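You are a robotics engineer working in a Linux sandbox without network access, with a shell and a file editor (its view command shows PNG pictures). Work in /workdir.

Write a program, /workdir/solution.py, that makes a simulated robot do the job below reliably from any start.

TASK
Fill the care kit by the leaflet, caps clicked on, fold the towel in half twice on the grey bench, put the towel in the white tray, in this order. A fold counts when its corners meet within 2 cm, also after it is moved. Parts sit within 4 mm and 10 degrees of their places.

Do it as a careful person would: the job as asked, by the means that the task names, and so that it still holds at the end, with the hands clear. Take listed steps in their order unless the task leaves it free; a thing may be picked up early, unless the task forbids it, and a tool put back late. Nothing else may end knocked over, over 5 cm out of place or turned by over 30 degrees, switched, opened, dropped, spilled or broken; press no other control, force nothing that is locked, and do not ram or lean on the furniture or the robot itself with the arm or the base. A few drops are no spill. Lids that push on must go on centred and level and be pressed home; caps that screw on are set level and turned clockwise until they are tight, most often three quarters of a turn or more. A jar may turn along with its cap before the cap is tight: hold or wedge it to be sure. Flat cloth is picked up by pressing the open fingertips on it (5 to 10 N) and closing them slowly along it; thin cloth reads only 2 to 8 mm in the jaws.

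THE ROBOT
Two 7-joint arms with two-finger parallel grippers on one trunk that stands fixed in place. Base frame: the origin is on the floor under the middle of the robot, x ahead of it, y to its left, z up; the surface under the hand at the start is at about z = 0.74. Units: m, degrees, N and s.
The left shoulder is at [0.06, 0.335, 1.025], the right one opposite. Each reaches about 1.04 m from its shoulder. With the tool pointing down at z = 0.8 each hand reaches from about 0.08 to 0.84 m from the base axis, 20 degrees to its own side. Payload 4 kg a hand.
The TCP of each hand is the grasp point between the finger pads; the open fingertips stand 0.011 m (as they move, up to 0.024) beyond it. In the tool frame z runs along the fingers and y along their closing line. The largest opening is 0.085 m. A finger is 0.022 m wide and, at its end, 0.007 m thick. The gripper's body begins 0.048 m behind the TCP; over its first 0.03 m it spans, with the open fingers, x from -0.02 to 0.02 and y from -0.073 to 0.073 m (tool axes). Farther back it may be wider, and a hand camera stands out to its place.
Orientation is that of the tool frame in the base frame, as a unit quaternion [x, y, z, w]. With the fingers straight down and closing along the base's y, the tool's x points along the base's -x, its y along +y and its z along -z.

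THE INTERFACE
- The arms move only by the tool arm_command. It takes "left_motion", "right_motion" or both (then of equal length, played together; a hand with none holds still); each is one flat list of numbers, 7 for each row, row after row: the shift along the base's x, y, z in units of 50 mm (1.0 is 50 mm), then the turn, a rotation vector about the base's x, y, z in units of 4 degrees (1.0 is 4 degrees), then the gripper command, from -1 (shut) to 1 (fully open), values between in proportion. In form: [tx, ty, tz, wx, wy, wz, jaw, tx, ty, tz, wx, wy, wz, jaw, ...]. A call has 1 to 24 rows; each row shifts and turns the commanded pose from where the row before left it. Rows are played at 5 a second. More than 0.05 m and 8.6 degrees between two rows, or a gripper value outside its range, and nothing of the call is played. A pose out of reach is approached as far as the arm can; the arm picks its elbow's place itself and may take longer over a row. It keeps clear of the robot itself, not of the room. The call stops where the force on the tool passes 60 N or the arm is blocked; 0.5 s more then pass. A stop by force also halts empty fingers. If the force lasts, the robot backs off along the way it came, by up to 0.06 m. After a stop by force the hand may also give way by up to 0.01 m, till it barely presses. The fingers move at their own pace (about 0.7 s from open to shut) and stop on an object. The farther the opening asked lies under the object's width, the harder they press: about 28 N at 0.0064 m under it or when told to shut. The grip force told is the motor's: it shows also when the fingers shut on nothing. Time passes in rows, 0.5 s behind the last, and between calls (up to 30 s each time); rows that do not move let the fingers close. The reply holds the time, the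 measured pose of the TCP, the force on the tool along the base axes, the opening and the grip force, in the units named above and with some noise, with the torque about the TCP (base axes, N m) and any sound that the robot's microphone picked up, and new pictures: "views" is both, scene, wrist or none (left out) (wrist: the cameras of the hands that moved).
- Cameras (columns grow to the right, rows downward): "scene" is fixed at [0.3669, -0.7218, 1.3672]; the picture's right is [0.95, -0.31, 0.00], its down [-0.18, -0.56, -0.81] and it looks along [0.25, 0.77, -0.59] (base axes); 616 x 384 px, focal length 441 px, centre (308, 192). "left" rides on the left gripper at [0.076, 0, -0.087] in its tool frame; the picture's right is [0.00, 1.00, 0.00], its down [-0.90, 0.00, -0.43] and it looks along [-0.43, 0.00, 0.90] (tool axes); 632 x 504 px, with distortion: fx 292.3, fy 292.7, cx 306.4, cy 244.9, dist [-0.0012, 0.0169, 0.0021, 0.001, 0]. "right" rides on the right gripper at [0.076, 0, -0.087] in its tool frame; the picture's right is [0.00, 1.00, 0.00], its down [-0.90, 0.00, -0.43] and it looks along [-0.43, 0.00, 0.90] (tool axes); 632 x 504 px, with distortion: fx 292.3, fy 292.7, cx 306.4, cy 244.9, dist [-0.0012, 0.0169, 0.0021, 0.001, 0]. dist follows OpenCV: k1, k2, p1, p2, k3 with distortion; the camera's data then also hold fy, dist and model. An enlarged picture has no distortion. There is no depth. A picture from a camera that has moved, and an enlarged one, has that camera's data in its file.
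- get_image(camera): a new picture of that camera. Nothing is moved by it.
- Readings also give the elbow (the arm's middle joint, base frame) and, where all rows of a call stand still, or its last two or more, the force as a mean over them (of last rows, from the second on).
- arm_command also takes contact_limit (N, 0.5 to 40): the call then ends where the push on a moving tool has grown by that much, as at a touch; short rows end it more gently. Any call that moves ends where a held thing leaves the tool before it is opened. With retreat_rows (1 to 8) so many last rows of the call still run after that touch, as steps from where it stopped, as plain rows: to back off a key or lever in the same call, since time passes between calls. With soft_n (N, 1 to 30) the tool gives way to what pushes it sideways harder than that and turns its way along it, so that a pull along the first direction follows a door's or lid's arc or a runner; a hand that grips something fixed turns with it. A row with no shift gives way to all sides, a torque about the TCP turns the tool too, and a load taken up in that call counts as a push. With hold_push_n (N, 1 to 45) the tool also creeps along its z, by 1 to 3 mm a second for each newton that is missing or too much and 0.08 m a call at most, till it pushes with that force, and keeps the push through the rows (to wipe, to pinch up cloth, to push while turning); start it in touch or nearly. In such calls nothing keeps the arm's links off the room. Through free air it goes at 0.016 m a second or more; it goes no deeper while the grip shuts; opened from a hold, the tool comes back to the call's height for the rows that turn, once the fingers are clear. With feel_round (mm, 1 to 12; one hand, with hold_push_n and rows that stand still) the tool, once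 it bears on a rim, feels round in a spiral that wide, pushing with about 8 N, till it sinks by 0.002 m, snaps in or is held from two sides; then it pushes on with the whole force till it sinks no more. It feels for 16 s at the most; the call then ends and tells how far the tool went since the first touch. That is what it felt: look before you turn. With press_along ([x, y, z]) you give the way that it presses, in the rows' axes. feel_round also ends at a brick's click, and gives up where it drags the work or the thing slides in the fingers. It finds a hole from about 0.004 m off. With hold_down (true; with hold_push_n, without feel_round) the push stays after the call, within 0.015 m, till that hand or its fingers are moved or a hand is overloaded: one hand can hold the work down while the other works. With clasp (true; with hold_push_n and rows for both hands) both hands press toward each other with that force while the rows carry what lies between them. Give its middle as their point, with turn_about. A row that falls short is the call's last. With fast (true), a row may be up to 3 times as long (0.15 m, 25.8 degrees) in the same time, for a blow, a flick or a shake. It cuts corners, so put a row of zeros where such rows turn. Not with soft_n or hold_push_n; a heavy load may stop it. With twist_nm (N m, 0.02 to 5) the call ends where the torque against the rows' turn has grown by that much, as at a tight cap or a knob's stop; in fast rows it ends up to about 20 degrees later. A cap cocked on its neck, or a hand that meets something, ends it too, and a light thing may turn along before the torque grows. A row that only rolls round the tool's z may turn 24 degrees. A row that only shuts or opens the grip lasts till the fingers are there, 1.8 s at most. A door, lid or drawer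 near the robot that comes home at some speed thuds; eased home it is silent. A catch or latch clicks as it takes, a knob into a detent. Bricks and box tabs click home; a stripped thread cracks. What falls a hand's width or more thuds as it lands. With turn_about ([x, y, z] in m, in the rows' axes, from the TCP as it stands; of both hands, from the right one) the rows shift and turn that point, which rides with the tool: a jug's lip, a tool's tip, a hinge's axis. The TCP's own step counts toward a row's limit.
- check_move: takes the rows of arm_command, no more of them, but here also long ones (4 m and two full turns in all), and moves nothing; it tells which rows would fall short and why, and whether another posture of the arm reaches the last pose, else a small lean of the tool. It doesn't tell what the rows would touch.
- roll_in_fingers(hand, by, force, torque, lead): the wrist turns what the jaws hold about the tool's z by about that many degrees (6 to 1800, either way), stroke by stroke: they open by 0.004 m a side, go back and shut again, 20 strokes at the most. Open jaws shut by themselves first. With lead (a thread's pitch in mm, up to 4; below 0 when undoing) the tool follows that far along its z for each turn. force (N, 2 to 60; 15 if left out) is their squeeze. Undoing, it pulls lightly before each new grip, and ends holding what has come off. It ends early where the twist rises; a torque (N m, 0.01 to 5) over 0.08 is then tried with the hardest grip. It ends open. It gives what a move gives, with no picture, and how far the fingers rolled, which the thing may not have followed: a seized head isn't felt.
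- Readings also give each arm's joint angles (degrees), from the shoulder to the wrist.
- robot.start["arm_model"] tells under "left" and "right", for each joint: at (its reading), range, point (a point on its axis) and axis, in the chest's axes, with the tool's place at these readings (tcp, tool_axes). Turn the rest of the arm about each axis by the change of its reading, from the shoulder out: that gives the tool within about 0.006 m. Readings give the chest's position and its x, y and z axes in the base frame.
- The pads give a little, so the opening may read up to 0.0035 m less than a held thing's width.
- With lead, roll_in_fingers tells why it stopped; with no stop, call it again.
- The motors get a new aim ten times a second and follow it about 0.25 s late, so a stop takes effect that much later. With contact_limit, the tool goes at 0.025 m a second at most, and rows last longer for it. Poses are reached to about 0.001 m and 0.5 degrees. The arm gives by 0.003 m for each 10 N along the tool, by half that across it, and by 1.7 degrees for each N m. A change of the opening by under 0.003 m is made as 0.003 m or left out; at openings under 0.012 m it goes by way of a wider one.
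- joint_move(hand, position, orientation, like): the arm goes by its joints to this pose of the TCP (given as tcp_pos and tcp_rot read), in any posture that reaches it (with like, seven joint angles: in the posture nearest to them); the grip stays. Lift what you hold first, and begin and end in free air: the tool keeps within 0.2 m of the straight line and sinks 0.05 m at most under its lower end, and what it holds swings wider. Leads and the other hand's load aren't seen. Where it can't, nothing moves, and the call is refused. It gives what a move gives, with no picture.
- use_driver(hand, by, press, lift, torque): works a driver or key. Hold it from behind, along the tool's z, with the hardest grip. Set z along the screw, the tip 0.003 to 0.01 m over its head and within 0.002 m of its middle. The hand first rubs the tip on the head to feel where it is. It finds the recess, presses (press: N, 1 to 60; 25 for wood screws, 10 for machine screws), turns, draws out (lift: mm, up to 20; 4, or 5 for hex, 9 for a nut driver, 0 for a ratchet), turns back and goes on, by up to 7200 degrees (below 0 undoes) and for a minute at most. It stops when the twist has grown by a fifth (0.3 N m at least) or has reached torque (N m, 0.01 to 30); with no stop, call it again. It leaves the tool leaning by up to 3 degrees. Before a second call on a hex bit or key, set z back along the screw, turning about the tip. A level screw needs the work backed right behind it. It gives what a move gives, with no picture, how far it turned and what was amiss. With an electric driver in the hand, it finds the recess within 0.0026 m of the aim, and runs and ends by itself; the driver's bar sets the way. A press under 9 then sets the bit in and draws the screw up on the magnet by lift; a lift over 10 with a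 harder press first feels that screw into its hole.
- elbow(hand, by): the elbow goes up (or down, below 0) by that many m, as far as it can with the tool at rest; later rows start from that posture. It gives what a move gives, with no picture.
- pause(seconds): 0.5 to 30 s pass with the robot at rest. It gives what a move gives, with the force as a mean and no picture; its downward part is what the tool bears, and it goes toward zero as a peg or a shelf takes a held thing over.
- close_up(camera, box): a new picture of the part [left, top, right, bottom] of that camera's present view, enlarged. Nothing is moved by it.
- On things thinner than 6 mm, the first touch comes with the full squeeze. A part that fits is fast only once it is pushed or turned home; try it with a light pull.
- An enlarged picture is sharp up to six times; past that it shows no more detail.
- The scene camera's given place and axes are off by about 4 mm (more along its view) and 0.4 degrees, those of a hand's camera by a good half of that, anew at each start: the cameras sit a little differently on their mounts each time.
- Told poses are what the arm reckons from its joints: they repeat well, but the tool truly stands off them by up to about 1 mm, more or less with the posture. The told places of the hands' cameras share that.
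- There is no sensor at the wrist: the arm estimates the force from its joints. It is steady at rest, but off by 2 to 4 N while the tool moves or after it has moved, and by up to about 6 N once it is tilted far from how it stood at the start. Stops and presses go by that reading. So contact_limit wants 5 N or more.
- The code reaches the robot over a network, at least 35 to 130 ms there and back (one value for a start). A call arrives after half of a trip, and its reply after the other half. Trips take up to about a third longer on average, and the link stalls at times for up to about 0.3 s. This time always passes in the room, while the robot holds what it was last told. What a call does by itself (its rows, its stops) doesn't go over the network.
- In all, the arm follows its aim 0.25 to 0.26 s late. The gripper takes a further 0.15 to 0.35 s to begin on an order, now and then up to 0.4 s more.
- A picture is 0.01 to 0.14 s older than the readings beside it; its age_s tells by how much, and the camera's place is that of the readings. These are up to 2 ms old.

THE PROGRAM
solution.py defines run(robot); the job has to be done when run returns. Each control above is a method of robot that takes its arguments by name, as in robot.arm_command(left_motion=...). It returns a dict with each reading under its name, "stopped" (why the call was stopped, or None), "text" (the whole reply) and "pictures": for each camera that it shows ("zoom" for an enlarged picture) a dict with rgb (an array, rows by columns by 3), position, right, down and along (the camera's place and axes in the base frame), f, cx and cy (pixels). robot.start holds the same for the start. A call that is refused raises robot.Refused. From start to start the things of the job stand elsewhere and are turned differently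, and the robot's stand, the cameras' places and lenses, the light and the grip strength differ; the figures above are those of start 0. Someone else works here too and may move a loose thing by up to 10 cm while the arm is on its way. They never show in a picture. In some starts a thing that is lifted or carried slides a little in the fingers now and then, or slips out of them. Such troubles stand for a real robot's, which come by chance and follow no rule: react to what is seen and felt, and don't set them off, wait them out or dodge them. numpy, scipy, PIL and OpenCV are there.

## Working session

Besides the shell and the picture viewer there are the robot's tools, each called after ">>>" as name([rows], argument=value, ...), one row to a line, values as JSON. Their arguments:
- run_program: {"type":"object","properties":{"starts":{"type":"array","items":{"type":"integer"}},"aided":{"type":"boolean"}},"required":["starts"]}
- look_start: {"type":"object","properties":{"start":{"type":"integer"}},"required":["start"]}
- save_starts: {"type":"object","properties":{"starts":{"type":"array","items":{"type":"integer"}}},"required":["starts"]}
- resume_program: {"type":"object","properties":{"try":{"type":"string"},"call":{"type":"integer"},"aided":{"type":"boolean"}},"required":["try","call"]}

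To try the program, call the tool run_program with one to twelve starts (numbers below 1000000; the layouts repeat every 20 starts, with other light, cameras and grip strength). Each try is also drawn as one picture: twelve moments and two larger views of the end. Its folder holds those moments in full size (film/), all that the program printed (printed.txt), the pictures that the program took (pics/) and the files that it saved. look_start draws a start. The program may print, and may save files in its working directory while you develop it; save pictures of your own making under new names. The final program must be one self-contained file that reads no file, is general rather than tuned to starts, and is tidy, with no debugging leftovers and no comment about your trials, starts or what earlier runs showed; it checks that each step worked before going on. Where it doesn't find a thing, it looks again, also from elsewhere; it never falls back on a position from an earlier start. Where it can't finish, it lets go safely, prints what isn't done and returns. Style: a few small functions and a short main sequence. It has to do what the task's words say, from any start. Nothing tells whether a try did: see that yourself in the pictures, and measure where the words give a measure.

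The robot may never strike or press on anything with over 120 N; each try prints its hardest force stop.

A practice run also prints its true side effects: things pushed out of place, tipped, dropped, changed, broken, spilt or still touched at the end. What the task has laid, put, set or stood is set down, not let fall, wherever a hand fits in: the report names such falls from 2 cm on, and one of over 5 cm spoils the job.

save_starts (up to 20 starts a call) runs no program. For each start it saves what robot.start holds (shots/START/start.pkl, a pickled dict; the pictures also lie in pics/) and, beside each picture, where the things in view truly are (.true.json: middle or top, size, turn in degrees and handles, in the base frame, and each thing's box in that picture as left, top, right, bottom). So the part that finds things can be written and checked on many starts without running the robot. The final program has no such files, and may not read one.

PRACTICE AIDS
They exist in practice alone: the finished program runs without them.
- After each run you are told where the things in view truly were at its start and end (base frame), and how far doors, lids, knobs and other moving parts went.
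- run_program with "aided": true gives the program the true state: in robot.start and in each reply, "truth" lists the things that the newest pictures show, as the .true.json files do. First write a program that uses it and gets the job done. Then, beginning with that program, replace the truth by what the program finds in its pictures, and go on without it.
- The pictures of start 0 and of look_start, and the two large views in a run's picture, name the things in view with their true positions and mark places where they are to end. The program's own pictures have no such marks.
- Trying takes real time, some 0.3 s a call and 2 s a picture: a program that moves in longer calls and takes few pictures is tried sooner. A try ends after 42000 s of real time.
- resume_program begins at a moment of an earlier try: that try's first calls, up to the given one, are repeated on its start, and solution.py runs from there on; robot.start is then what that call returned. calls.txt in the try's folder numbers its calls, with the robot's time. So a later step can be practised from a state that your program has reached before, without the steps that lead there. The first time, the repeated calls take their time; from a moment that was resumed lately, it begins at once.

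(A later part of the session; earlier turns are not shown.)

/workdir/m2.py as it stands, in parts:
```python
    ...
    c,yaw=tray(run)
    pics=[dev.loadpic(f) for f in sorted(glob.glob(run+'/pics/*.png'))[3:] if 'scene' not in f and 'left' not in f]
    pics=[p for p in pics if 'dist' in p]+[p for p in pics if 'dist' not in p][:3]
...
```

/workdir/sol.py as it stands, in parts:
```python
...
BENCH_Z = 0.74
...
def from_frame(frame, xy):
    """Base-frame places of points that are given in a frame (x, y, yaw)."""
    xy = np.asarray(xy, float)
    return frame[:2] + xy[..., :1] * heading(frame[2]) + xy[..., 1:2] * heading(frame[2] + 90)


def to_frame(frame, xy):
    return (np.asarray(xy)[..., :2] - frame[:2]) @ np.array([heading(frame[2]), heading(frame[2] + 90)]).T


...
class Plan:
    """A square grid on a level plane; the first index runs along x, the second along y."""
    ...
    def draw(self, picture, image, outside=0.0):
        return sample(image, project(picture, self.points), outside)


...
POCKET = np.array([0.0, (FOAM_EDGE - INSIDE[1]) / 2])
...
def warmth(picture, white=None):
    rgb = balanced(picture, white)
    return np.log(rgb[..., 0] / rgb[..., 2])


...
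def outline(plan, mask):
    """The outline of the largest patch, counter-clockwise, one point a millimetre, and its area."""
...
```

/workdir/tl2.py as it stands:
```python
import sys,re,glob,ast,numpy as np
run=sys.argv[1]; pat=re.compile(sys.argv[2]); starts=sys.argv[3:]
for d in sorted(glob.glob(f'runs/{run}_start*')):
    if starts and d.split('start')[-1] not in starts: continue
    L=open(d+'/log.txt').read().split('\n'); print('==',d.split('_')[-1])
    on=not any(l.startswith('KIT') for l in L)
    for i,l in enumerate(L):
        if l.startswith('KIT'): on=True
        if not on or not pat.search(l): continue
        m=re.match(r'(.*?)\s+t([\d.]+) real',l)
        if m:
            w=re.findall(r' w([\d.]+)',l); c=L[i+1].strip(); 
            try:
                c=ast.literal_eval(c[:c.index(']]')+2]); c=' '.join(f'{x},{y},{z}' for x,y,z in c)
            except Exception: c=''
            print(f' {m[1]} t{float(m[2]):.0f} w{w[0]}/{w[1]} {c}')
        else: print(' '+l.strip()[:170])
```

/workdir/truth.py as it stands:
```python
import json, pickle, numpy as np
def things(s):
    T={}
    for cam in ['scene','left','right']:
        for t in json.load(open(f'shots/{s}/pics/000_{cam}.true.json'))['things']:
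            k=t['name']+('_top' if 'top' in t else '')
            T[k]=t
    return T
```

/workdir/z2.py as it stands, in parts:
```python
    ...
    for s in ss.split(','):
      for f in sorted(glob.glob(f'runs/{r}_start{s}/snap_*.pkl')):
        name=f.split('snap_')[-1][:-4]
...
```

View /workdir/viz/a.png

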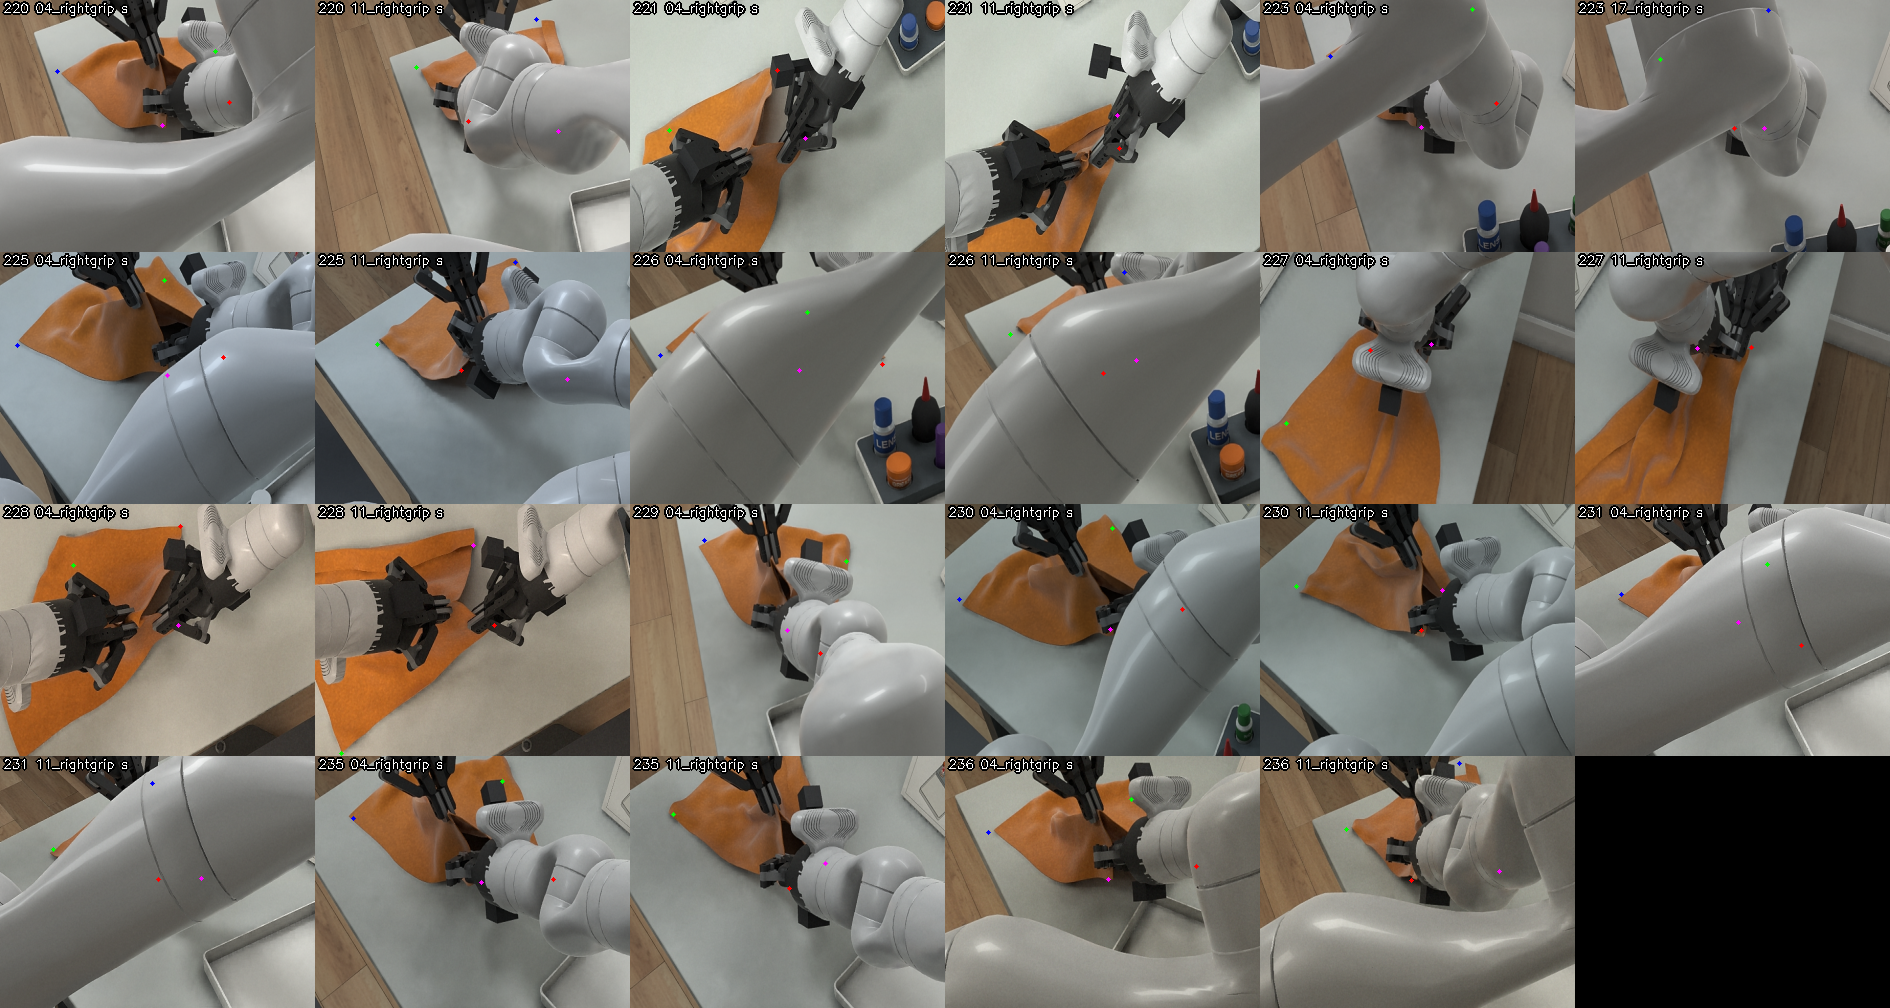

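```bash
cd /workdir; python3 tl2.py 059 'slid|edge|under|left off|bench' 231 220 225 227 230 | cut -c1-120 | awk '/==/{n=0} {n++; if(n<16) print}'; python3 z2.py 5 380 '059_231:(09_look|1[0-9]_find):left:w'
```

```text
== start220
 bench [0.349, 0.4099, -0.0784] [-1.4  1.2  2.8 -1.1  0.5 -0.9] 0.96
 slid t321 w85.0/1.6 608,100,1 634,272,1 401,432,-13 397,157,37
 edge 0.0 overhang 0.021 0.021
 under t331 w79.2/1.6 608,100,1 634,272,1 400,435,4 397,157,37
 left off [[-35, -2, -23]] w 2.0
 slid t400 w84.6/2.0 402,156,39 403,425,-20 641,400,21 582,120,14
 edge 0.0 overhang 0.014 0.014
 under t410 w78.8/2.0 402,156,39 404,436,4 641,400,21 582,120,14
 left off [[-29, -5, -24]] w 2.0
 slid t467 w85.0/84.6 421,143,6 432,431,-13 426,430,-13 424,139,1
 edge 0.0 overhang 0.02 0.02
 under t479 w79.2/84.6 421,143,6 437,436,-2 430,435,-5 424,139,1
 left off [[-49, -3, -26], [-52, -8, -24]] w 2.7
 slid t514 w85.0/84.6 424,448,-10 418,439,-4 420,441,-4 420,427,-28
== start225
 bench [0.1983, 0.3091, 0.0039] [-0.6  2.1 -0.  -4.5  2.  -1.3] 0.91
 slid t367 w85.1/1.5 495,-5,1 530,170,1 313,335,-6 312,58,34
 edge 0.0 overhang 0.024 0.024
 under t377 w79.2/1.5 495,-5,1 530,170,1 312,334,11 312,58,34
 left off [[-34, 3, -25]] w 1.5
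 slid t454 w85.1/1.5 318,67,47 314,319,-22 598,270,1 489,0,4
 edge 0.0 overhang 0.02 0.02
 under t464 w79.2/1.5 318,67,47 314,331,-3 598,270,1 489,0,4
 left off [[-33, -5, -27]] w 1.5
 slid t527 w84.7/85.1 327,43,13 330,332,-14 331,328,-10 331,38,1
 edge 0.0 overhang 0.023 0.023
 under t539 w78.8/85.1 327,43,13 334,338,-3 333,333,-2 331,38,1
 left off [[-50, -11, -24], [-54, -10, -22]] w 2.2
 slid t573 w84.7/85.1 312,343,4 310,329,15 318,331,8 310,329,-9
== start227
 bench [0.3984, 0.2589, 0.3433] [-1.7  0.1 -2.3 -0.9  0.3  1.4] 0.94
 slid t332 w85.3/1.6 582,-25,1 663,115,1 450,284,-8 449,5,34
 edge 0.0 overhang 0.023 0.023
 under t342 w79.3/1.6 582,-25,1 663,115,1 449,284,5 449,5,34
 left off [[-36, 0, -22]] w 2.1
 slid t413 w85.3/2.1 462,2,32 468,262,-27 680,256,10 604,-26,4
 edge 0.0 overhang 0.021 0.021
 under t423 w79.3/2.1 462,2,32 468,285,-7 680,256,10 604,-26,4
 left off [[-33, -8, -28]] w 2.1
 slid t471 w85.3/85.3 476,-4,10 486,279,-18 490,278,-18 483,-8,1
 edge -0.001 overhang 0.024 0.024
 under t485 w79.3/85.3 476,-4,10 488,286,-6 492,287,-5 483,-8,1
 left off [[-56, -13, -21], [-52, -12, -23]] w 2.9
 slid t520 w85.3/85.3 464,296,-12 468,289,9 467,281,10 462,281,-19
== start230
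 bench [0.1995, 0.2586, 0.1615] [-3.9  0.5 -5.3  1.7  2.1 -1.7] 0.93
 slid t346 w85.1/1.5 479,-58,1 527,109,1 312,285,-6 311,6,35
 edge 0.0 overhang 0.025 0.025
 under t356 w79.2/1.5 479,-58,1 527,109,1 312,281,12 311,6,35
 left off [[-35, 4, -23]] w 2.1
 slid t433 w85.1/1.5 310,10,44 307,271,-20 543,251,8 414,-9,5
 edge -0.004 overhang 0.017 0.017
 under t443 w79.2/1.5 310,11,45 317,278,-6 542,252,8 414,-9,5
 left off [[-35, -5, -25]] w 1.5
 slid t508 w85.1/85.1 345,-5,9 345,276,-16 351,281,-23 345,-3,1
 edge 0.0 overhang 0.022 0.022
 under t520 w79.2/85.1 345,-5,9 353,284,-8 359,291,-8 345,-3,1
 left off [[-54, -11, -23], [-47, -10, -31]] w 2.5
 slid t554 w85.1/85.1 349,290,-17 347,295,-6 346,289,-2 351,280,-24
== start231
 bench [0.1991, 0.2593, 0.0225] [ 1.  -1.3 -0.8  0.4 -0.8  0.3] 0.89
 slid t323 w84.8/1.7 445,-59,1 523,123,1 311,284,-8 313,9,36
 edge 0.0 overhang 0.023 0.023
 under t333 w78.8/1.7 445,-59,1 523,123,1 312,285,7 313,9,36
 left off [[-34, 1, -23]] w 1.7
 slid t403 w84.8/1.7 308,9,40 310,268,-27 534,255,15 426,-11,1
 edge -0.001 overhang 0.005 0.005
 slid t411 w84.8/1.7 309,12,42 309,269,-30 534,268,15 426,0,2
 edge -0.002 overhang 0.008 0.008
 slid t419 w84.8/1.7 309,12,43 306,267,-29 530,277,17 427,9,2
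 edge -0.004 overhang 0.008 0.008
 Beginning anew: the left hand did not get the towel's edge
10
```

View /workdir/viz/a.png

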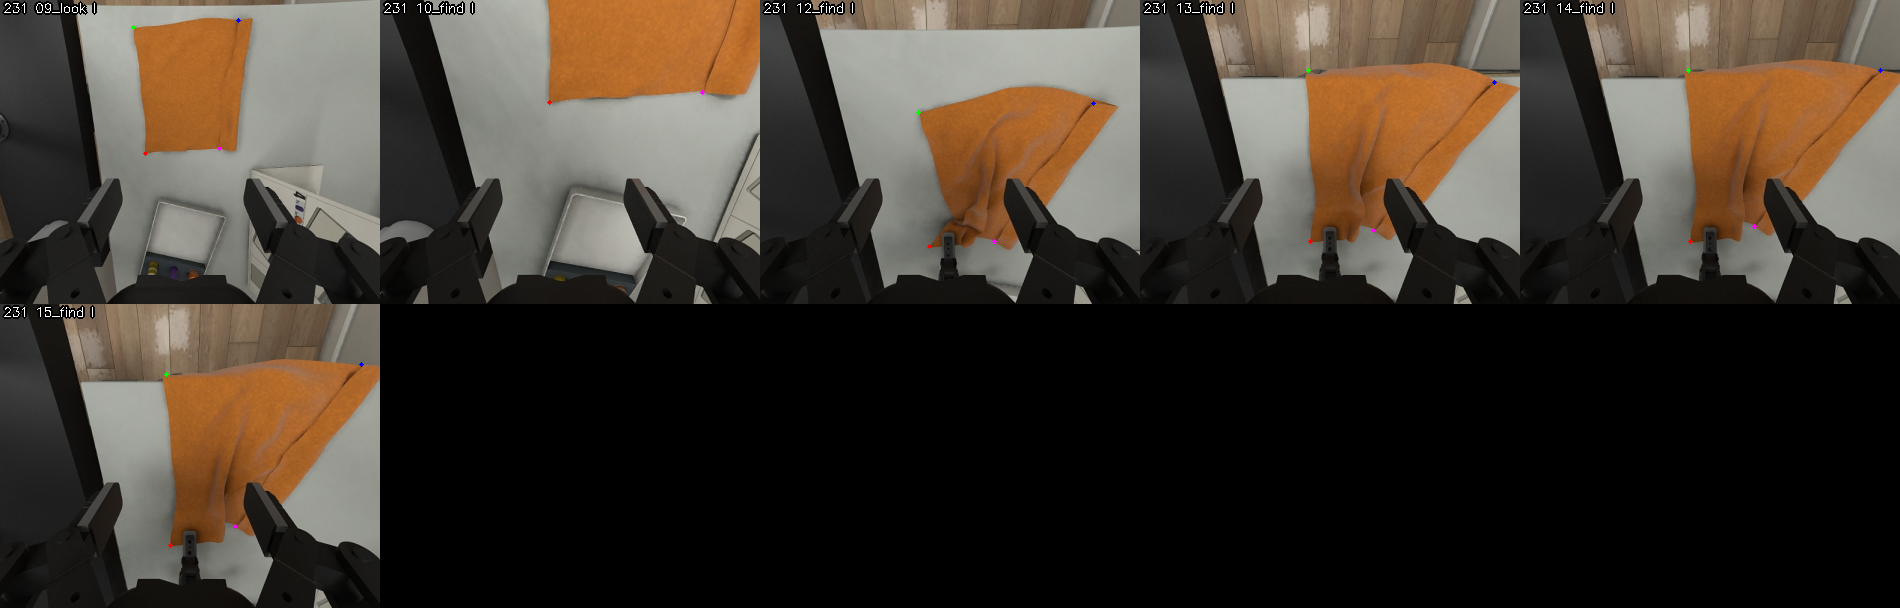

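```bash
cd /workdir; cat > t33.py <<'E'
import sys,glob,re,ast,numpy as np
def cs(L,i): return np.array(ast.literal_eval(L[i+1].strip().split(']]')[0]+']]'))
for run in sys.argv[1:]:
  for d in sorted(glob.glob(f'runs/{run}_start*')):
    L=open(d+'/log.txt').read().split('\n')
    I=[i for i,l in enumerate(L) if l.startswith('landed')]
    if not I: continue
    i=I[-1]; j=next(k for k in range(i,len(L)) if L[k].startswith('off')); arc=max(k for k in range(i) if L[k].startswith('arc'))
    a,b,c0=cs(L,i),cs(L,j),cs(L,arc); ne=[l for l in L[:i] if 'near err' in l][-1]; f=lambda v:','.join(map(str,v))
    ro=[l for l in L[:i] if 'right off' in l]; lo=[l for l in L[:i] if 'left off' in l]; sp=[l for l in L[:i] if l.startswith('span')][-1]
    g=lambda l:f(ast.literal_eval(re.search(r'\[\[.*\]\]',l)[0])[0])
    e=re.findall(r"\(\[(.*?)\], 'z', (-?\d+), 'gap', (-?\d+)\)",ne)
    print(d.split('start')[-1],f"R: grip {g(ro[-1])} est {e[1][0].replace(' ','')} c3moved {f(b[3]-c0[3])} landed {f(a[0]-a[3])} off {f(b[0]-b[3])} | L: grip {g(lo[-1])} est {e[0][0].replace(' ','')} c2moved {f(b[2]-c0[2])} landed {f(a[1]-a[2])} off {f(b[1]-b[2])} {sp}")
    k=[k for k in range(j,len(L)) if L[k].startswith('over ')]
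    if k:
        k=k[0]; m=next(n for n in range(k,len(L)) if L[n].startswith('off')); a,b=cs(L,k),cs(L,m); lo=[l for l in L[:k] if 'left off' in l][-1]; se=[l for l in L[:k] if 'stack err' in l][-1]
        print('      F2 grip',lo.strip()[9:],se.strip()[5:],'over',f(a[1]-a[3]),f(a[2]-a[3]),'off',f(b[1]-b[3]),f(b[2]-b[3]),'c3 moved',f(b[3]-cs(L,j)[3]))
E
python3 t33.py 059
```

```text
220 R: grip -25,1,-25 est 4,0 c3moved 3,-1,0 landed 10,8,28 off -2,3,5 | L: grip -29,-5,-24 est 4,1 c2moved 0,1,0 landed 13,-3,26 off 7,1,1 span 0.246
      F2 grip [[-49, -3, -26], [-52, -8, -24]] w 2.7  err [[0, 0], [3, -4]] over 9,6,28 7,6,30 off 8,-1,7 5,1,7 c3 moved 3,39,0
221 R: grip -21,-1,-25 est 3,0 c3moved 4,2,0 landed 12,6,27 off -10,8,5 | L: grip -18,-9,3 est 3,-1 c2moved -3,3,-2 landed 25,-13,-1 off 12,2,-3 span 0.257
      F2 grip [[-45, -7, -25], [-51, -9, -25]] w 2.6  err [[-12, 4], [-2, -4]] over -2,7,34 -6,8,29 off -2,-2,17 -7,2,11 c3 moved 4,17,0
225 R: grip -28,1,-24 est 4,-2 c3moved 1,0,0 landed 18,16,35 off -4,4,12 | L: grip -33,-5,-27 est 1,-2 c2moved -1,0,-1 landed 4,2,25 off 0,6,-1 span 0.252
      F2 grip [[-50, -11, -24], [-54, -10, -22]] w 2.2  err [[-5, -1], [-1, -6]] over 4,8,28 5,14,35 off 4,0,16 1,7,10 c3 moved 3,21,0
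226 R: grip -24,8,-21 est 1,-2 c3moved 0,-2,0 landed 7,11,28 off 0,3,6 | L: grip -23,-11,-15 est -3,-2 c2moved 0,0,-1 landed 11,-3,10 off 11,-3,0 span 0.248
      F2 grip [[-50, -7, -20], [-55, -10, -23]] w 2.5  err [[-2, -1], [-1, -4]] over 5,6,24 3,2,28 off 8,-1,13 2,-1,16 c3 moved -27,37,0
227 R: grip -25,9,-23 est 0,2 c3moved 0,0,0 landed 4,6,24 off -6,4,9 | L: grip -33,-8,-28 est -1,-2 c2moved 0,0,-3 landed 2,1,22 off 1,2,1 span 0.245
      F2 grip [[-56, -13, -21], [-52, -12, -23]] w 2.9  err [[-7, 1], [0, -3]] over 3,10,25 8,9,29 off 3,5,15 8,7,14 c3 moved 7,33,0
228 R: grip -25,8,-22 est 3,0 c3moved 0,-1,0 landed 9,2,20 off -2,2,1 | L: grip -33,-3,-25 est 4,-2 c2moved 0,1,-3 landed 10,-4,20 off 2,-2,2 span 0.244
      F2 grip [[-56, -9, -21], [-55, -12, -23]] w 2.9  err [[-2, 2], [0, 0]] over -1,14,29 0,12,33 off -2,2,9 -1,5,10 c3 moved 20,37,0
230 R: grip -28,-7,-25 est 4,-1 c3moved 0,0,0 landed 11,11,35 off 0,-2,8 | L: grip -35,-5,-25 est 2,-1 c2moved 0,1,-3 landed 2,-7,24 off -6,-5,0 span 0.239
      F2 grip [[-54, -11, -23], [-47, -10, -31]] w 2.5  err [[0, -1], [0, -3]] over 1,5,32 8,-1,37 off 0,-5,14 7,-6,13 c3 moved 25,42,0
235 R: grip -27,6,-19 est 4,-3 c3moved 0,-2,0 landed 10,5,20 off 2,2,4 | L: grip -25,-11,-17 est -1,-1 c2moved 0,0,-2 landed 14,-5,13 off 12,-5,2 span 0.243
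      F2 grip [[-53, -8, -19], [-56, -13, -23]] w 2.9  err [[0, -1], [-2, -4]] over 5,5,20 -1,5,31 off 4,3,14 -1,2,17 c3 moved 18,40,0
236 R: grip -24,-10,-21 est 5,-1 c3moved 1,0,0 landed 8,9,27 off -2,3,6 | L: grip -28,-9,-22 est 1,-2 c2moved 0,0,-2 landed 9,-5,15 off 8,-6,2 span 0.244
      F2 grip [[-51, -8, -18], [-54, -12, -22]] w 2.3  err [[-1, 0], [1, -4]] over 5,11,23 3,7,29 off 7,6,13 4,3,16 c3 moved 20,32,0
```

```bash
cd /workdir; awk '/^orange lid/{p=1} /^green cap/{p=0} p' runs/059_start236/log.txt | grep -v "MOVED [a-v,y]" | cut -c1-200 | head -40; grep -h "neat" runs/059_start{220,221,225,226,227,228,230,235,236}/log.txt | paste - - - | tr -s ' '; python3 - <<'E'
import json,numpy as np
for l in open('/workdir/runs/059_start236/joints.jsonl'):
    r=json.loads(l)
    if 163<r['t']<190 and 'right' in r: print(round(r['t'],1),r['rows'],r['opt'],r['right']['p'],r['right']['f'],r['right']['w'],str(r['stop'])[:90])
E
```

```text
orange lid
  grip [0.0074, 168.2536, 0.0]
  see orange lid 0.66 0.99
  see orange lid 0.57 1.0
  route [0.032, 0.046]
  see orange lid 0.52 1.0
  tray [ 0.  -0.2 -0. ] 0.72
  see grease pot 0.44 0.37
  aim [[-0.0, 0.2, -0.1], [-0.2, -0.0, 0.0]]
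  aimerr [-0.2, -0.3] 0
  above 0.0013
  tray [-0.3  0.2 -0. ] 0.81
  see orange lid 0.62 0.96
    ['heard: snap'] 289.5
 neat [157.0, 305.0] 0.0441 0.919	 neat [162.0, 163.0] 0.0229 0.87	 neat [155.0, 169.0] 0.0227 0.869
 neat [153.0, 305.0] 0.0431 0.921	 neat [160.0, 160.0] 0.0228 0.893	 neat [158.0, 158.0] 0.0229 0.918
Not done: put the towel in the tray (the towel does not lie neatly in the tray).	 neat [153.0, 307.0] 0.0432 0.917	 neat [156.0, 161.0] 0.0231 0.92
 neat [155.0, 163.0] 0.0224 0.882	 neat [156.0, 306.0] 0.044 0.918	 neat [158.0, 165.0] 0.0229 0.884
 neat [158.0, 160.0] 0.022 0.866	 neat [152.0, 308.0] 0.0431 0.92	 neat [151.0, 158.0] 0.0222 0.932
 neat [156.0, 159.0] 0.0222 0.893	 neat [153.0, 303.0] 0.0427 0.919	 neat [155.0, 157.0] 0.0215 0.887
 neat [153.0, 156.0] 0.0216 0.909	 neat [153.0, 306.0] 0.0434 0.925	 neat [154.0, 162.0] 0.022 0.888
 neat [154.0, 155.0] 0.0216 0.909	 neat [156.0, 308.0] 0.044 0.916	 neat [158.0, 164.0] 0.0229 0.882
 neat [154.0, 157.0] 0.0214 0.884	 neat [153.0, 308.0] 0.0432 0.918	 neat [157.0, 160.0] 0.0225 0.892
 neat [154.0, 166.0] 0.0228 0.896	Not done: put the towel in the tray (the towel does not lie neatly in the tray).	
164.2 8 {'contact_limit': 7} [0.6323, -0.3127, 0.8011] [-1.8, -0.6, -0.4] 0.0316 stopped in row 5 (right hand): the force on the tool changed by as much as was asked; the 
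178.4 3 {'hold_push_n': 8, 'feel_round': 4, 'press_along': [0.0, 0.0, -1.0]} [0.6232, -0.3199, 0.7885] [5.5, 1.5, 6.1] 0.0316 None
187.6 3 {'hold_push_n': 8, 'feel_round': 4, 'press_along': [0.0, 0.0, -1.0]} [0.6219, -0.3109, 0.7881] [-2.2, -0.9, 5.9] 0.0316 None
189.2 1 {} [0.6217, -0.3111, 0.7881] [-1.8, -0.6, 0.2] 0.0464 None
```

```bash
cd /workdir; awk '/^grease pot/{p=1} /^purple cap/{p=0} p' runs/059_start236/log.txt | grep -v "MOVED [a-v,y]" | cut -c1-200 | head -40; grep -c felt runs/05[0-9]_*/log.txt | grep -v ":0"; python3 - <<'E'
import json,numpy as np
for l in open('/workdir/runs/059_start236/joints.jsonl'):
    r=json.loads(l)
    if 145<r['t']<166 and 'right' in r: print(round(r['t'],1),r['rows'],r['opt'],r['right']['p'],r['right']['f'],r['right']['w'],str(r['stop'])[:30])
E
grep -n "t=1[56][0-9]\| 1[56][0-9]\.[0-9]" runs/059_start236/calls.txt | head -12 | cut -c1-120; ls runs/059_start236/pics | sed -n 25,45p | tr '\n' ' '
```

```text
grease pot
  grip [0.0093, 156.3755, 0.0]
  see grease pot 0.42 0.95
  see grease pot 0.42 0.98
  route [0.028, 0.028]
!! stopped in row 7 (right hand): the held thing left the tool; the commanded pose is now the measured one {'right': [0.632, -0.313, 0.814, 156.375, 0.0, 0.0, 0.025]}
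survey [0.5401, -0.2864, 211.8743] [-2.2  1.  -3.5 -3.4  1.6 -3.2] 0.93
  found orange lid [0.454, 0.126, 0.016]
  found grease pot [0.152, 0.006, 0.003]
  found purple cap [0.447, 0.185, 0.023]
  found green cap [0.474, 0.175, 0.015]
  found blue cap [0.43, 0.052, 0.079]
grease pot
  grip [0.0091, 153.9163, 0.0]
  see grease pot 0.42 0.94
  see grease pot 0.42 0.99
  route [0.028, 0.028]
  see grease pot 0.41 0.92
  tray [-0.3  0.2 -0.1] 0.75
  aim [[0.0, -0.4, 0.4], [0.0, 0.0, 0.0]]
  true tilt 0
  above 0.013
  MOVED white tray [0.538, -0.286, 0.751] [0.532, -0.291, 0.751] -148.0 -149.0 0 t 178.4 tcp [0.6232, -0.3199, 0.7885]
   short {'right': [-9.0, -7.0, -13.0, 1.0, 1.0, -0.0]}
  MOVED white tray [0.532, -0.291, 0.751] [0.529, -0.285, 0.751] -149.0 -149.0 0 t 187.6 tcp [0.6219, -0.3109, 0.7881]
!! the arm fell short {'right': [0.632, -0.313, 0.801, 153.873, 0.086, -0.138, 0.025]}
  felt
  tray [-1.2  0.2 -1.1] 0.53
  see grease pot 0.49 0.35
survey [0.5308, -0.285, 211.0826] [-1.9  0.4 -3.9 -5.6  1.  -4.3] 0.94
  found orange lid [0.451, 0.024, 0.111]
  found grease pot [0.366, 0.102, 0.002]
  found purple cap [0.421, 0.028, 0.024]
  found green cap [0.456, 0.114, 0.014]
  found blue cap [0.432, 0.112, 0.009]
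grease pot
  grip [0.0097, 154.4896, 0.0]
  see grease pot 0.7 0.8
  see grease pot 0.47 0.78
  route [0.028, 0.028]
runs/050_start140/log.txt:2
runs/050_start141/log.txt:1
runs/050_start143/log.txt:1
runs/050_start145/log.txt:1
runs/050_start146/log.txt:1
runs/050_start147/log.txt:1
runs/050_start149/log.txt:2
runs/050_start150/log.txt:1
runs/050_start151/log.txt:1
runs/050_start152/log.txt:2
runs/052_start161/log.txt:1
runs/052_start167/log.txt:1
runs/052_start170/log.txt:1
runs/052_start172/log.txt:1
runs/052_start178/log.txt:1
runs/059_start221/log.txt:1
runs/059_start223/log.txt:1
runs/059_start225/log.txt:1
runs/059_start227/log.txt:2
runs/059_start229/log.txt:1
runs/059_start230/log.txt:2
runs/059_start235/log.txt:1
runs/059_start236/log.txt:2
145.7 13 {'views': 'wrist'} [0.5917, -0.3742, 0.8971] [0.7, -0.4, 0.0] 0.046 None
152.9 8 {'views': 'wrist'} [0.5344, -0.2532, 0.8763] [0.1, -0.9, -0.9] 0.046 None
154.0 2 {} [0.5345, -0.2525, 0.8363] [-0.3, -1.7, 0.2] 0.046 None
156.8 6 {'views': 'wrist', 'contact_limit': 10} [0.5343, -0.2531, 0.7859] [-1.2, -0.1, 1.9] 0.046 None
158.8 1 {} [0.5344, -0.2532, 0.7861] [-1.3, 0.0, 1.7] 0.0316 None
161.6 11 {'views': 'wrist'} [0.6322, -0.3139, 0.8132] [-0.8, 0.4, -1.1] 0.0316 None
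162.6 1 {} [0.6322, -0.3137, 0.8134] [-0.9, 0.3, -1.4] 0.0316 None
164.2 8 {'contact_limit': 7} [0.6323, -0.3127, 0.8011] [-1.8, -0.6, -0.4] 0.0316 stopped in row 5 (right hand):
66:66 152.9 s arm_command
67:67 154.0 s arm_command
68:68 156.8 s arm_command
69:69 158.8 s arm_command
70:70 161.6 s arm_command
71:71 162.6 s arm_command
72:72 164.2 s arm_command
020_right.json 020_right.png 021_right.json 021_right.png 024_right.json 024_right.png 026_right.json 026_right.png 031_right.json 031_right.png 033_right.json 033_right.png 035_right.json 035_right.png 038_right.json 038_right.png 043_right.json 043_right.png 045_right.json 045_right.png 047_right.json 
```

```bash
cd /workdir; cat > pt.py <<'E'
"""pt.py cols width RUN_start:t0:t1[:regex] ... : the pictures that the program took between two robot times"""
import sys,glob,re,cv2,numpy as np
cols,W=int(sys.argv[1]),int(sys.argv[2]); tiles=[]
for a in sys.argv[3:]:
    run,t0,t1,*pat=a.split(':'); r,s=run.split('_'); d=f'runs/{r}_start{s}'
    T={int(l.split()[0]):float(l.split()[1]) for l in open(d+'/calls.txt') if l.split() and l.split()[0].isdigit()}
    for f in sorted(glob.glob(d+'/pics/*.png')):
        n=int(f.split('/')[-1].split('_')[0])
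        if float(t0)<=T.get(n,-1)<=float(t1) and re.search(pat[0] if pat else '',f.split('/')[-1]):
            im=cv2.resize(cv2.imread(f),(W,int(W*0.8)),interpolation=cv2.INTER_AREA); t=f"{s} {f.split('/')[-1][:-4]} t{T[n]:.0f}"
            cv2.putText(im,t,(3,12),0,0.42,(0,0,0),3); cv2.putText(im,t,(3,12),0,0.42,(255,255,255),1); tiles.append(im)
while len(tiles)%cols: tiles.append(tiles[0]*0)
cv2.imwrite('viz/a.png',np.vstack([np.hstack(tiles[i:i+cols]) for i in range(0,len(tiles),cols)])); print(len(tiles))
E
grep -h "^flank" runs/059_start{221,225,220}/log.txt | cut -c1-20 | tr '\n' ' '; python3 pt.py 4 400 059_223:385:389 059_229:442:446 059_229:323:327
```

```text
flank      t341.9 re flank      t343.5 re flank      t434.2 re flank      t435.8 re flank      t342.1 re flank      t343.6 re flank      t431.2 re flank      t432.7 re flank      t296.5 re flank      t297.9 re flank      t377.7 re flank      t379.1 re 8
```

View /workdir/viz/a.png

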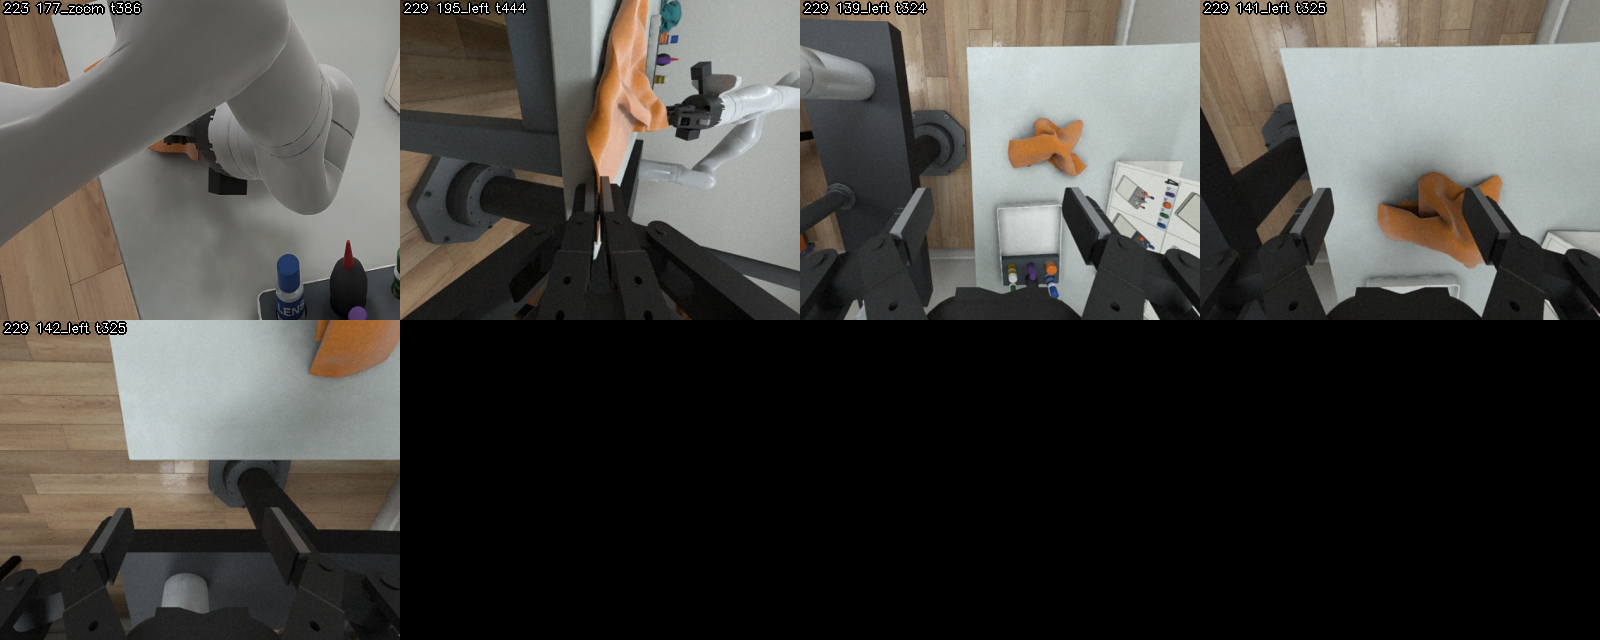

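```bash
cd /workdir; cat > pf.py <<'E'
"""pf.py cols width RUN_start:k,k.. : the zoom pairs of the k-th look for the hanging corner"""
import sys,glob,re,cv2,numpy as np
cols,W=int(sys.argv[1]),int(sys.argv[2]); tiles=[]
for a in sys.argv[3:]:
    run,ks=a.split(':'); r,s=run.split('_'); F=sorted(glob.glob(f'runs/{r}_start{s}/pics/*.png')); N=[f.split('_')[-1][:-4] for f in F]
    hits=[i for i in range(len(F)-3) if N[i:i+4]==['right','zoom','right','zoom']]
    for k in map(int,ks.split(',')):
      if k<len(hits):
        for f in (F[hits[k]+1],F[hits[k]+3]):
            im=cv2.resize(cv2.imread(f),(W,int(W*0.8)),interpolation=cv2.INTER_AREA); t=f"{s} #{k}"
            cv2.putText(im,t,(3,12),0,0.42,(0,0,0),3); cv2.putText(im,t,(3,12),0,0.42,(255,255,255),1); tiles.append(im)
while len(tiles)%cols: tiles.append(tiles[0]*0)
cv2.imwrite('viz/a.png',np.vstack([np.hstack(tiles[i:i+cols]) for i in range(0,len(tiles),cols)])); print(len(tiles))
E
rm pt.py; python3 pf.py 6 300 059_223:1 059_229:1,0 059_221:1 059_225:1 059_220:1
```

```text
12
```

View /workdir/viz/a.png

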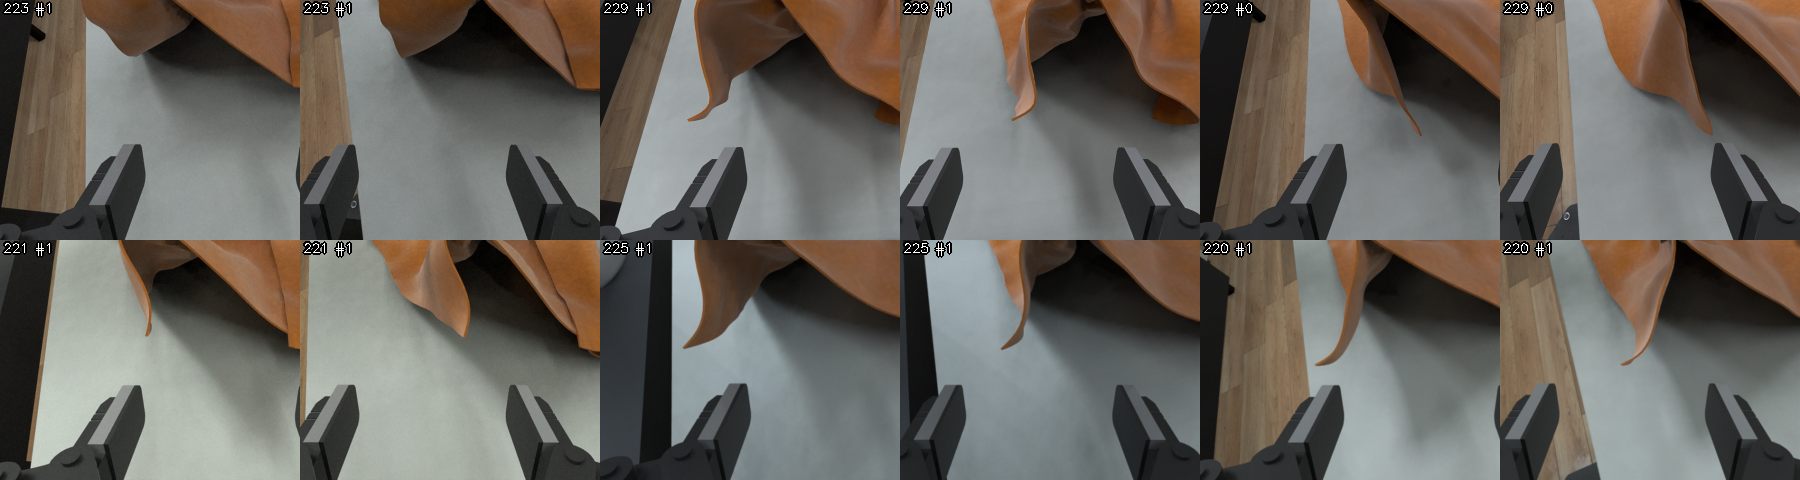

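```bash
cd /workdir; for s in 220 221 223 225 226 227 228 229 230 231 235 236; do echo -n "$s: "; grep -h "tip err" runs/059_start$s/log.txt | tr -d '\n' | tr -s ' '; echo; done; grep -B7 -A3 "flank \[22" runs/059_start229/log.txt | cut -c1-170; grep -B5 "flank      t386" runs/059_start223/log.txt | cut -c1-200; grep -h "^KIT\|^END" runs/059_start2{20,25,36}/log.txt | cut -c1-40;  grep -h -m1 "^look" runs/059_start2{20,25,36}/log.txt | cut -c1-50
```

```text
220:  tip err [0, 1, 1] tip err [1, 0, -1]
221:  tip err [0, 1, 1] tip err [-1, 1, -1]
223:  tip err [0, 1, 1] tip err [-1, 1, 0]
225:  tip err [0, -2, 1] tip err [0, -1, -2]
226:  tip err [-5, -2, 2] tip err [-1, -1, 1]
227:  tip err [-2, 0, 1] tip err [-2, 1, 0]
228:  tip err [1, 0, 3] tip err [0, 1, 0]
229:  tip err [0, 0, -2] tip err [32, -19, 26]
230:  tip err [1, 0, 2] tip err [2, 1, -4]
231:  tip err [1, 0, 0] tip err [1, 1, -1]
235:  tip err [-3, -3, 3] tip err [2, -2, 2]
236:  tip err [1, 0, -1] tip err [2, -1, 0]
find       t429.6 real1035 stop=None |l [0.509, 0.022, 0.891] F[-2.4, -0.9, -1.6] w85.3 |r [0.48, -0.25, 1.019] F[0.1, -0.2, 2.1] w83.7
      [[497, 54, 13], [441, 340, 1], [655, 373, 1], [653, 89, 16]] 0.69 0.769
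   corner [([495.0, 51.0], 80, 0.76)]
flank      t442.8 real1066 stop=None |l [0.559, 0.109, 0.865] F[-1.9, -2.1, -1.1] w2.7 |r [0.579, -0.003, 0.82] F[0.9, 1.6, 1.5] w71.6
      [[522, 29, 101], [438, 280, 1], [660, 325, 1], [592, 62, 1]] 0.58 0.868
flank      t444.3 real1073 stop=None |l [0.559, 0.109, 0.865] F[-2.1, -2.1, -1.0] w2.7 |r [0.532, -0.003, 0.837] F[1.0, 1.0, 0.9] w71.6
      [[522, 29, 101], [438, 280, 1], [660, 325, 1], [592, 62, 1]] 0.58 0.868
   flank [22.0, -31.0, 59.0] 0.5
   tip err [32, -19, 26]
Beginning anew: the right hand did not get the corner
look area 0.0528 t454.8 real1099 stop=None |l [0.534, 0.158, 1.093] F[-1.7, -1.4, -1.3] w85.3 |r [0.48, -0.25, 1.019] F[-1.2, -0.4, 1.2] w82.9
      [[433, -16, 2], [421, 263, 1], [644, 294, 9], [634, 2, 2]] 0.84 0.76
[([432.0, -17.0], 77, 0.58), ([673.0, -1.0], 76, 0.39), ([677.0, 300.0], 79, 0.69), ([427.0, 267.0], 90, 0.26)]
find       t373.8 real859 stop=None |l [0.45, -0.047, 0.892] F[0.2, -0.7, -0.6] w85.3 |r [0.479, -0.26, 1.019] F[0.9, 0.9, -0.9] w85.3
      [[433, -16, 2], [421, 263, 1], [644, 294, 9], [634, 2, 2]] 0.84 0.76
   corner [([432.0, -16.0], 79, 0.72)]
flank      t386.5 real892 stop=None |l [0.496, 0.026, 0.86] F[-0.3, -2.0, 0.2] w2.3 |r [0.49, -0.089, 0.82] F[-3.0, 0.1, 1.0] w70.3
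KIT done 220.6
END        t571.3 real1478 stop=None |l 
KIT done 263.6
END        t628.7 real1552 stop=None |l 
KIT done 339.4
END        t688.8 real1605 stop=None |l 
look area 0.0234 t241.7 real348 stop=None |l [0.55
look area 0.0224 t284.9 real404 stop=None |l [0.42
look area 0.0222 t360.4 real533 stop=None |l [0.57
```

```bash
cd /workdir; for d in runs/059_*; do echo "$d $(stat -c %y $d/snap_00_look.pkl | cut -c12-19) $(stat -c %y $d/log.txt | cut -c12-19) $(grep -o 'real[0-9]*' $d/log.txt | sed -n '1p;$p' | tr '\n' ' ') $(tail -1 $d/calls.txt)"; done; cat smoke_towel.py | head -70
```

```text
runs/059_start220 16:12:50 16:31:42 real348 real1478  267 571.5 s close_up
runs/059_start221 16:14:44 16:34:49 real442 real1646  282 639.5 s close_up
runs/059_start223 16:13:10 16:29:27 real366 real1343  248 532.7 s arm_command
runs/059_start225 16:13:48 16:32:57 real404 real1552  287 628.9 s close_up
runs/059_start226 16:13:02 16:32:28 real360 real1525  268 590.9 s close_up
runs/059_start227 16:13:12 16:32:30 real368 real1524  271 581.8 s close_up
runs/059_start228 16:12:47 16:32:09 real344 real1505  269 584.2 s close_up
runs/059_start229 16:14:10 16:27:50 real407 real1226  219 493.4 s arm_command
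runs/059_start230 16:14:13 16:33:46 real411 real1583  277 610.8 s close_up
runs/059_start231 16:13:20 16:26:40 real358 real1158  225 469.1 s arm_command
runs/059_start235 16:14:16 16:33:49 real413 real1584  275 613.3 s close_up
runs/059_start236 16:16:16 16:34:09 real533 real1605  304 688.9 s close_up
import sys; sys.path.insert(0,'/workdir'); import os, importlib, builtins
import numpy as np, fake, sol, dev
os.environ['SMOKE']='1'; ex=importlib.import_module(sys.argv[1])
from sol import *
from truth import things
play=Arms.play; worst=[]
def body(q):
    w=q[6]/2; pts=[]
    for z,x,y in((finger_length(q[6]),0.011,w+0.007),(0.0,0.011,w+0.009),(-0.02,0.014,w+0.02),(-0.035,0.018,w+0.03),(-0.05,0.02,max(w+0.03,0.05)),(-0.075,0.02,0.065),(-0.1,0.038,0.06)):
        pts+=[(a*x,b*y,z) for a in(-1,0,1) for b in(-1,1)]+([(a*x,0,z) for a in(-1,1)] if z<-0.04 else [(a*x,b*w,z) for a in(-1,1) for b in(-1,1)])
    for z in np.arange(-0.12,-0.36,-0.03): pts+=[(0.046*np.cos(a),0.046*np.sin(a),z) for a in np.arange(0,6.28,0.6)]
    pts+=[(x,y,z) for x in(0.06,0.095) for y in(-0.025,0,0.025) for z in(-0.08,-0.12)]
    return q[:3]+rotation(q).apply(pts)
gaps={}; lows={}
def p(self,paths,**o):
    for k in range(len(next(iter(paths.values())))):
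        a,b=[body(paths[h][k] if h in paths else self.pose[h]) for h in HANDS]
        d=np.linalg.norm(a[:,None]-b,axis=-1).min()
        if d<0.04 and not o.get('contact_limit'): gaps[TAG[0]]=min(gaps.get(TAG[0],1),round(float(d),3))
        bx,by=dev.BENCH[dev.start_no()%20]
        for h,c in(('l',a),('r',b)):
            c=c[(c[:,0]>bx-0.396)&(c[:,1]<by+0.6425)]
            if len(c) and c[:,2].min()<0.742: lows[TAG[0]+h]=min(lows.get(TAG[0]+h,1),round(float(c[:,2].min())-0.74,3))
    if o.get('contact_limit')==5: paths={h:v[:1] for h,v in paths.items()}
    for h,v in paths.items():
        for q in v:
            L=stretch(h,q)
            if stretch(h,q,-UPPER_ARM*UP)<0.33 and np.linalg.norm(q[4:6])>40: worst.append((TAG[0]+'^',h,round(float(stretch(h,q,-UPPER_ARM*UP)),3)))
            if L<0.255 or L>0.722: worst.append((TAG[0],h,round(float(L),3)))
    return play(self,paths,**o)
Arms.play=p; TAG=['']
sol.lowest_point=lambda p,w,place,r:project(p,place)
def rect(lo,hi):
    lo,hi=np.array(lo),np.array(hi); plan=Plan((lo+hi)/2,0.3,0.001,0.74); return outline(plan,((plan.points[...,:2]>lo)&(plan.points[...,:2]<hi)).all(axis=-1).astype(float))
def shape(self,picture,centre,half):
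    import inspect
    fn=[f.function for f in inspect.stack()[1:5]]; x=self.spot[0]-0.136; y=self.spot[1]
    if 'locate' in fn:
        self.k=getattr(self,'k',0)+1
        return rect(self.spot-[0.1,0.12],self.spot+[0.1,0.12]) if self.k==1 else rect((x,y-0.148),(x+0.28,y+0.148))
    if 'check_stowed' in fn: return rect(np.array(centre[:2])-0.07,np.array(centre[:2])+0.07)
    if 'pulls' in fn and '<genexpr>' not in fn:
        x0=max(0.31,self.front+0.05,x)
        return rect((x0,self.left-0.27),(x0+0.15,self.left+0.027))
    x=max(0.31,self.front+0.05,x)
    if '<genexpr>' in fn:
        c=np.array([x,self.left+0.037]); plan=Plan(c,0.3,0.001,0.74); q=to_frame(np.r_[c,-98.],plan.points)
        return outline(plan,((q>0)&(q<0.148)).all(axis=-1).astype(float))
    if 'check_folded' in fn: return rect((x,self.left-0.265),(x+0.148,self.left-0.117))
    if 'second_fold' in fn: return rect((x,y-0.148),(x+0.148,y+0.148)) if ('look' in fn or centre[1]>y) else rect((x,self.left-0.265),(x+0.148,self.left+0.027))
    return rect((x,y-0.148),(x+0.28,y+0.148))
Towel.shape=shape
for k in THICKNESS: THICKNESS[k]=(0,1)
real_note=Towel.note
def nt(self,tag,value=None):
    TAG[0]=tag
    if os.getcwd().endswith('start0'): real_note(self,tag,value)
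Towel.note=nt
def bench(self):
    bx,by=dev.BENCH[dev.start_no()%20]; self.front,self.left=bx-0.396,by+0.6425
    self.spot=np.array([np.clip(0.36,self.front+0.035,self.front+0.085)+TOWEL_SIDE/2,self.left-0.17])
ex.real_survey=bench
def fill(self): self.tray=TRAY
if not os.environ.get('NOKIT'): Kit.fill=fill
Kit.follow_tray=lambda s,p:True
for n in map(int,sys.argv[2:]):
    os.chdir('/workdir'); T=things(n); tr=T['white tray']
    for yaw in (tr['yaw'],tr['yaw']+180):
        f=np.r_[tr['centre'][:2],yaw]
        if to_frame(f,T['blue mist cap']['centre'])[1]<0: TRAY=f
```

```bash
cd /workdir; cat > t34.py <<'E'
"""the towel's outline in the pocket, in the frame of the laying way"""
import sys,glob,re,ast,pickle,numpy as np
from sol import *
for d in sorted(glob.glob(f'runs/{sys.argv[1]}_start*')):
    fs=glob.glob(d+'/snap_*_END.pkl')
    if not fs: continue
    s=pickle.load(open(fs[-1],'rb')); L=open(d+'/log.txt').read().split('\n'); ang=float([l for l in L if l.startswith('way')][-1].split()[1])
    tr=np.array(ast.literal_eval(re.search(r'\[.*?\]',[l for l in L if l.startswith('survey')][-1])[0])); ctr=from_frame(tr,POCKET)
    plan=Plan(ctr,0.14,0.001,BENCH_Z+0.012); p=s['wide']['right']; pts,area=outline(plan,plan.draw(p,warmth(p))>0.45)
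    q=to_frame(np.r_[ctr,ang],pts)*1000; r=cv2.minAreaRect(q.astype(np.float32))
    print(d[-3:],'a',q[:,0].min().round(),q[:,0].max().round(),'b',q[:,1].min().round(),q[:,1].max().round(),'centre',np.round(r[0]),'turn',round((r[2]+45)%90-45))
E
python3 t34.py 059
```

```text
220 a -96.0 77.0 b -72.0 82.0 centre [-9.  4.] turn 5
221 a -102.0 72.0 b -67.0 94.0 centre [-15.  14.] turn 10
225 a -70.0 94.0 b -71.0 80.0 centre [13.  7.] turn 2
226 a -87.0 83.0 b -72.0 80.0 centre [-1.  2.] turn 8
227 a -87.0 84.0 b -72.0 91.0 centre [-2. 14.] turn 9
228 a -94.0 65.0 b -73.0 81.0 centre [-14.   5.] turn 8
230 a -80.0 70.0 b -67.0 83.0 centre [-5.  9.] turn 0
235 a -86.0 79.0 b -69.0 81.0 centre [-3.  4.] turn 7
236 a -100.0 76.0 b -73.0 85.0 centre [-12.   7.] turn 7
```

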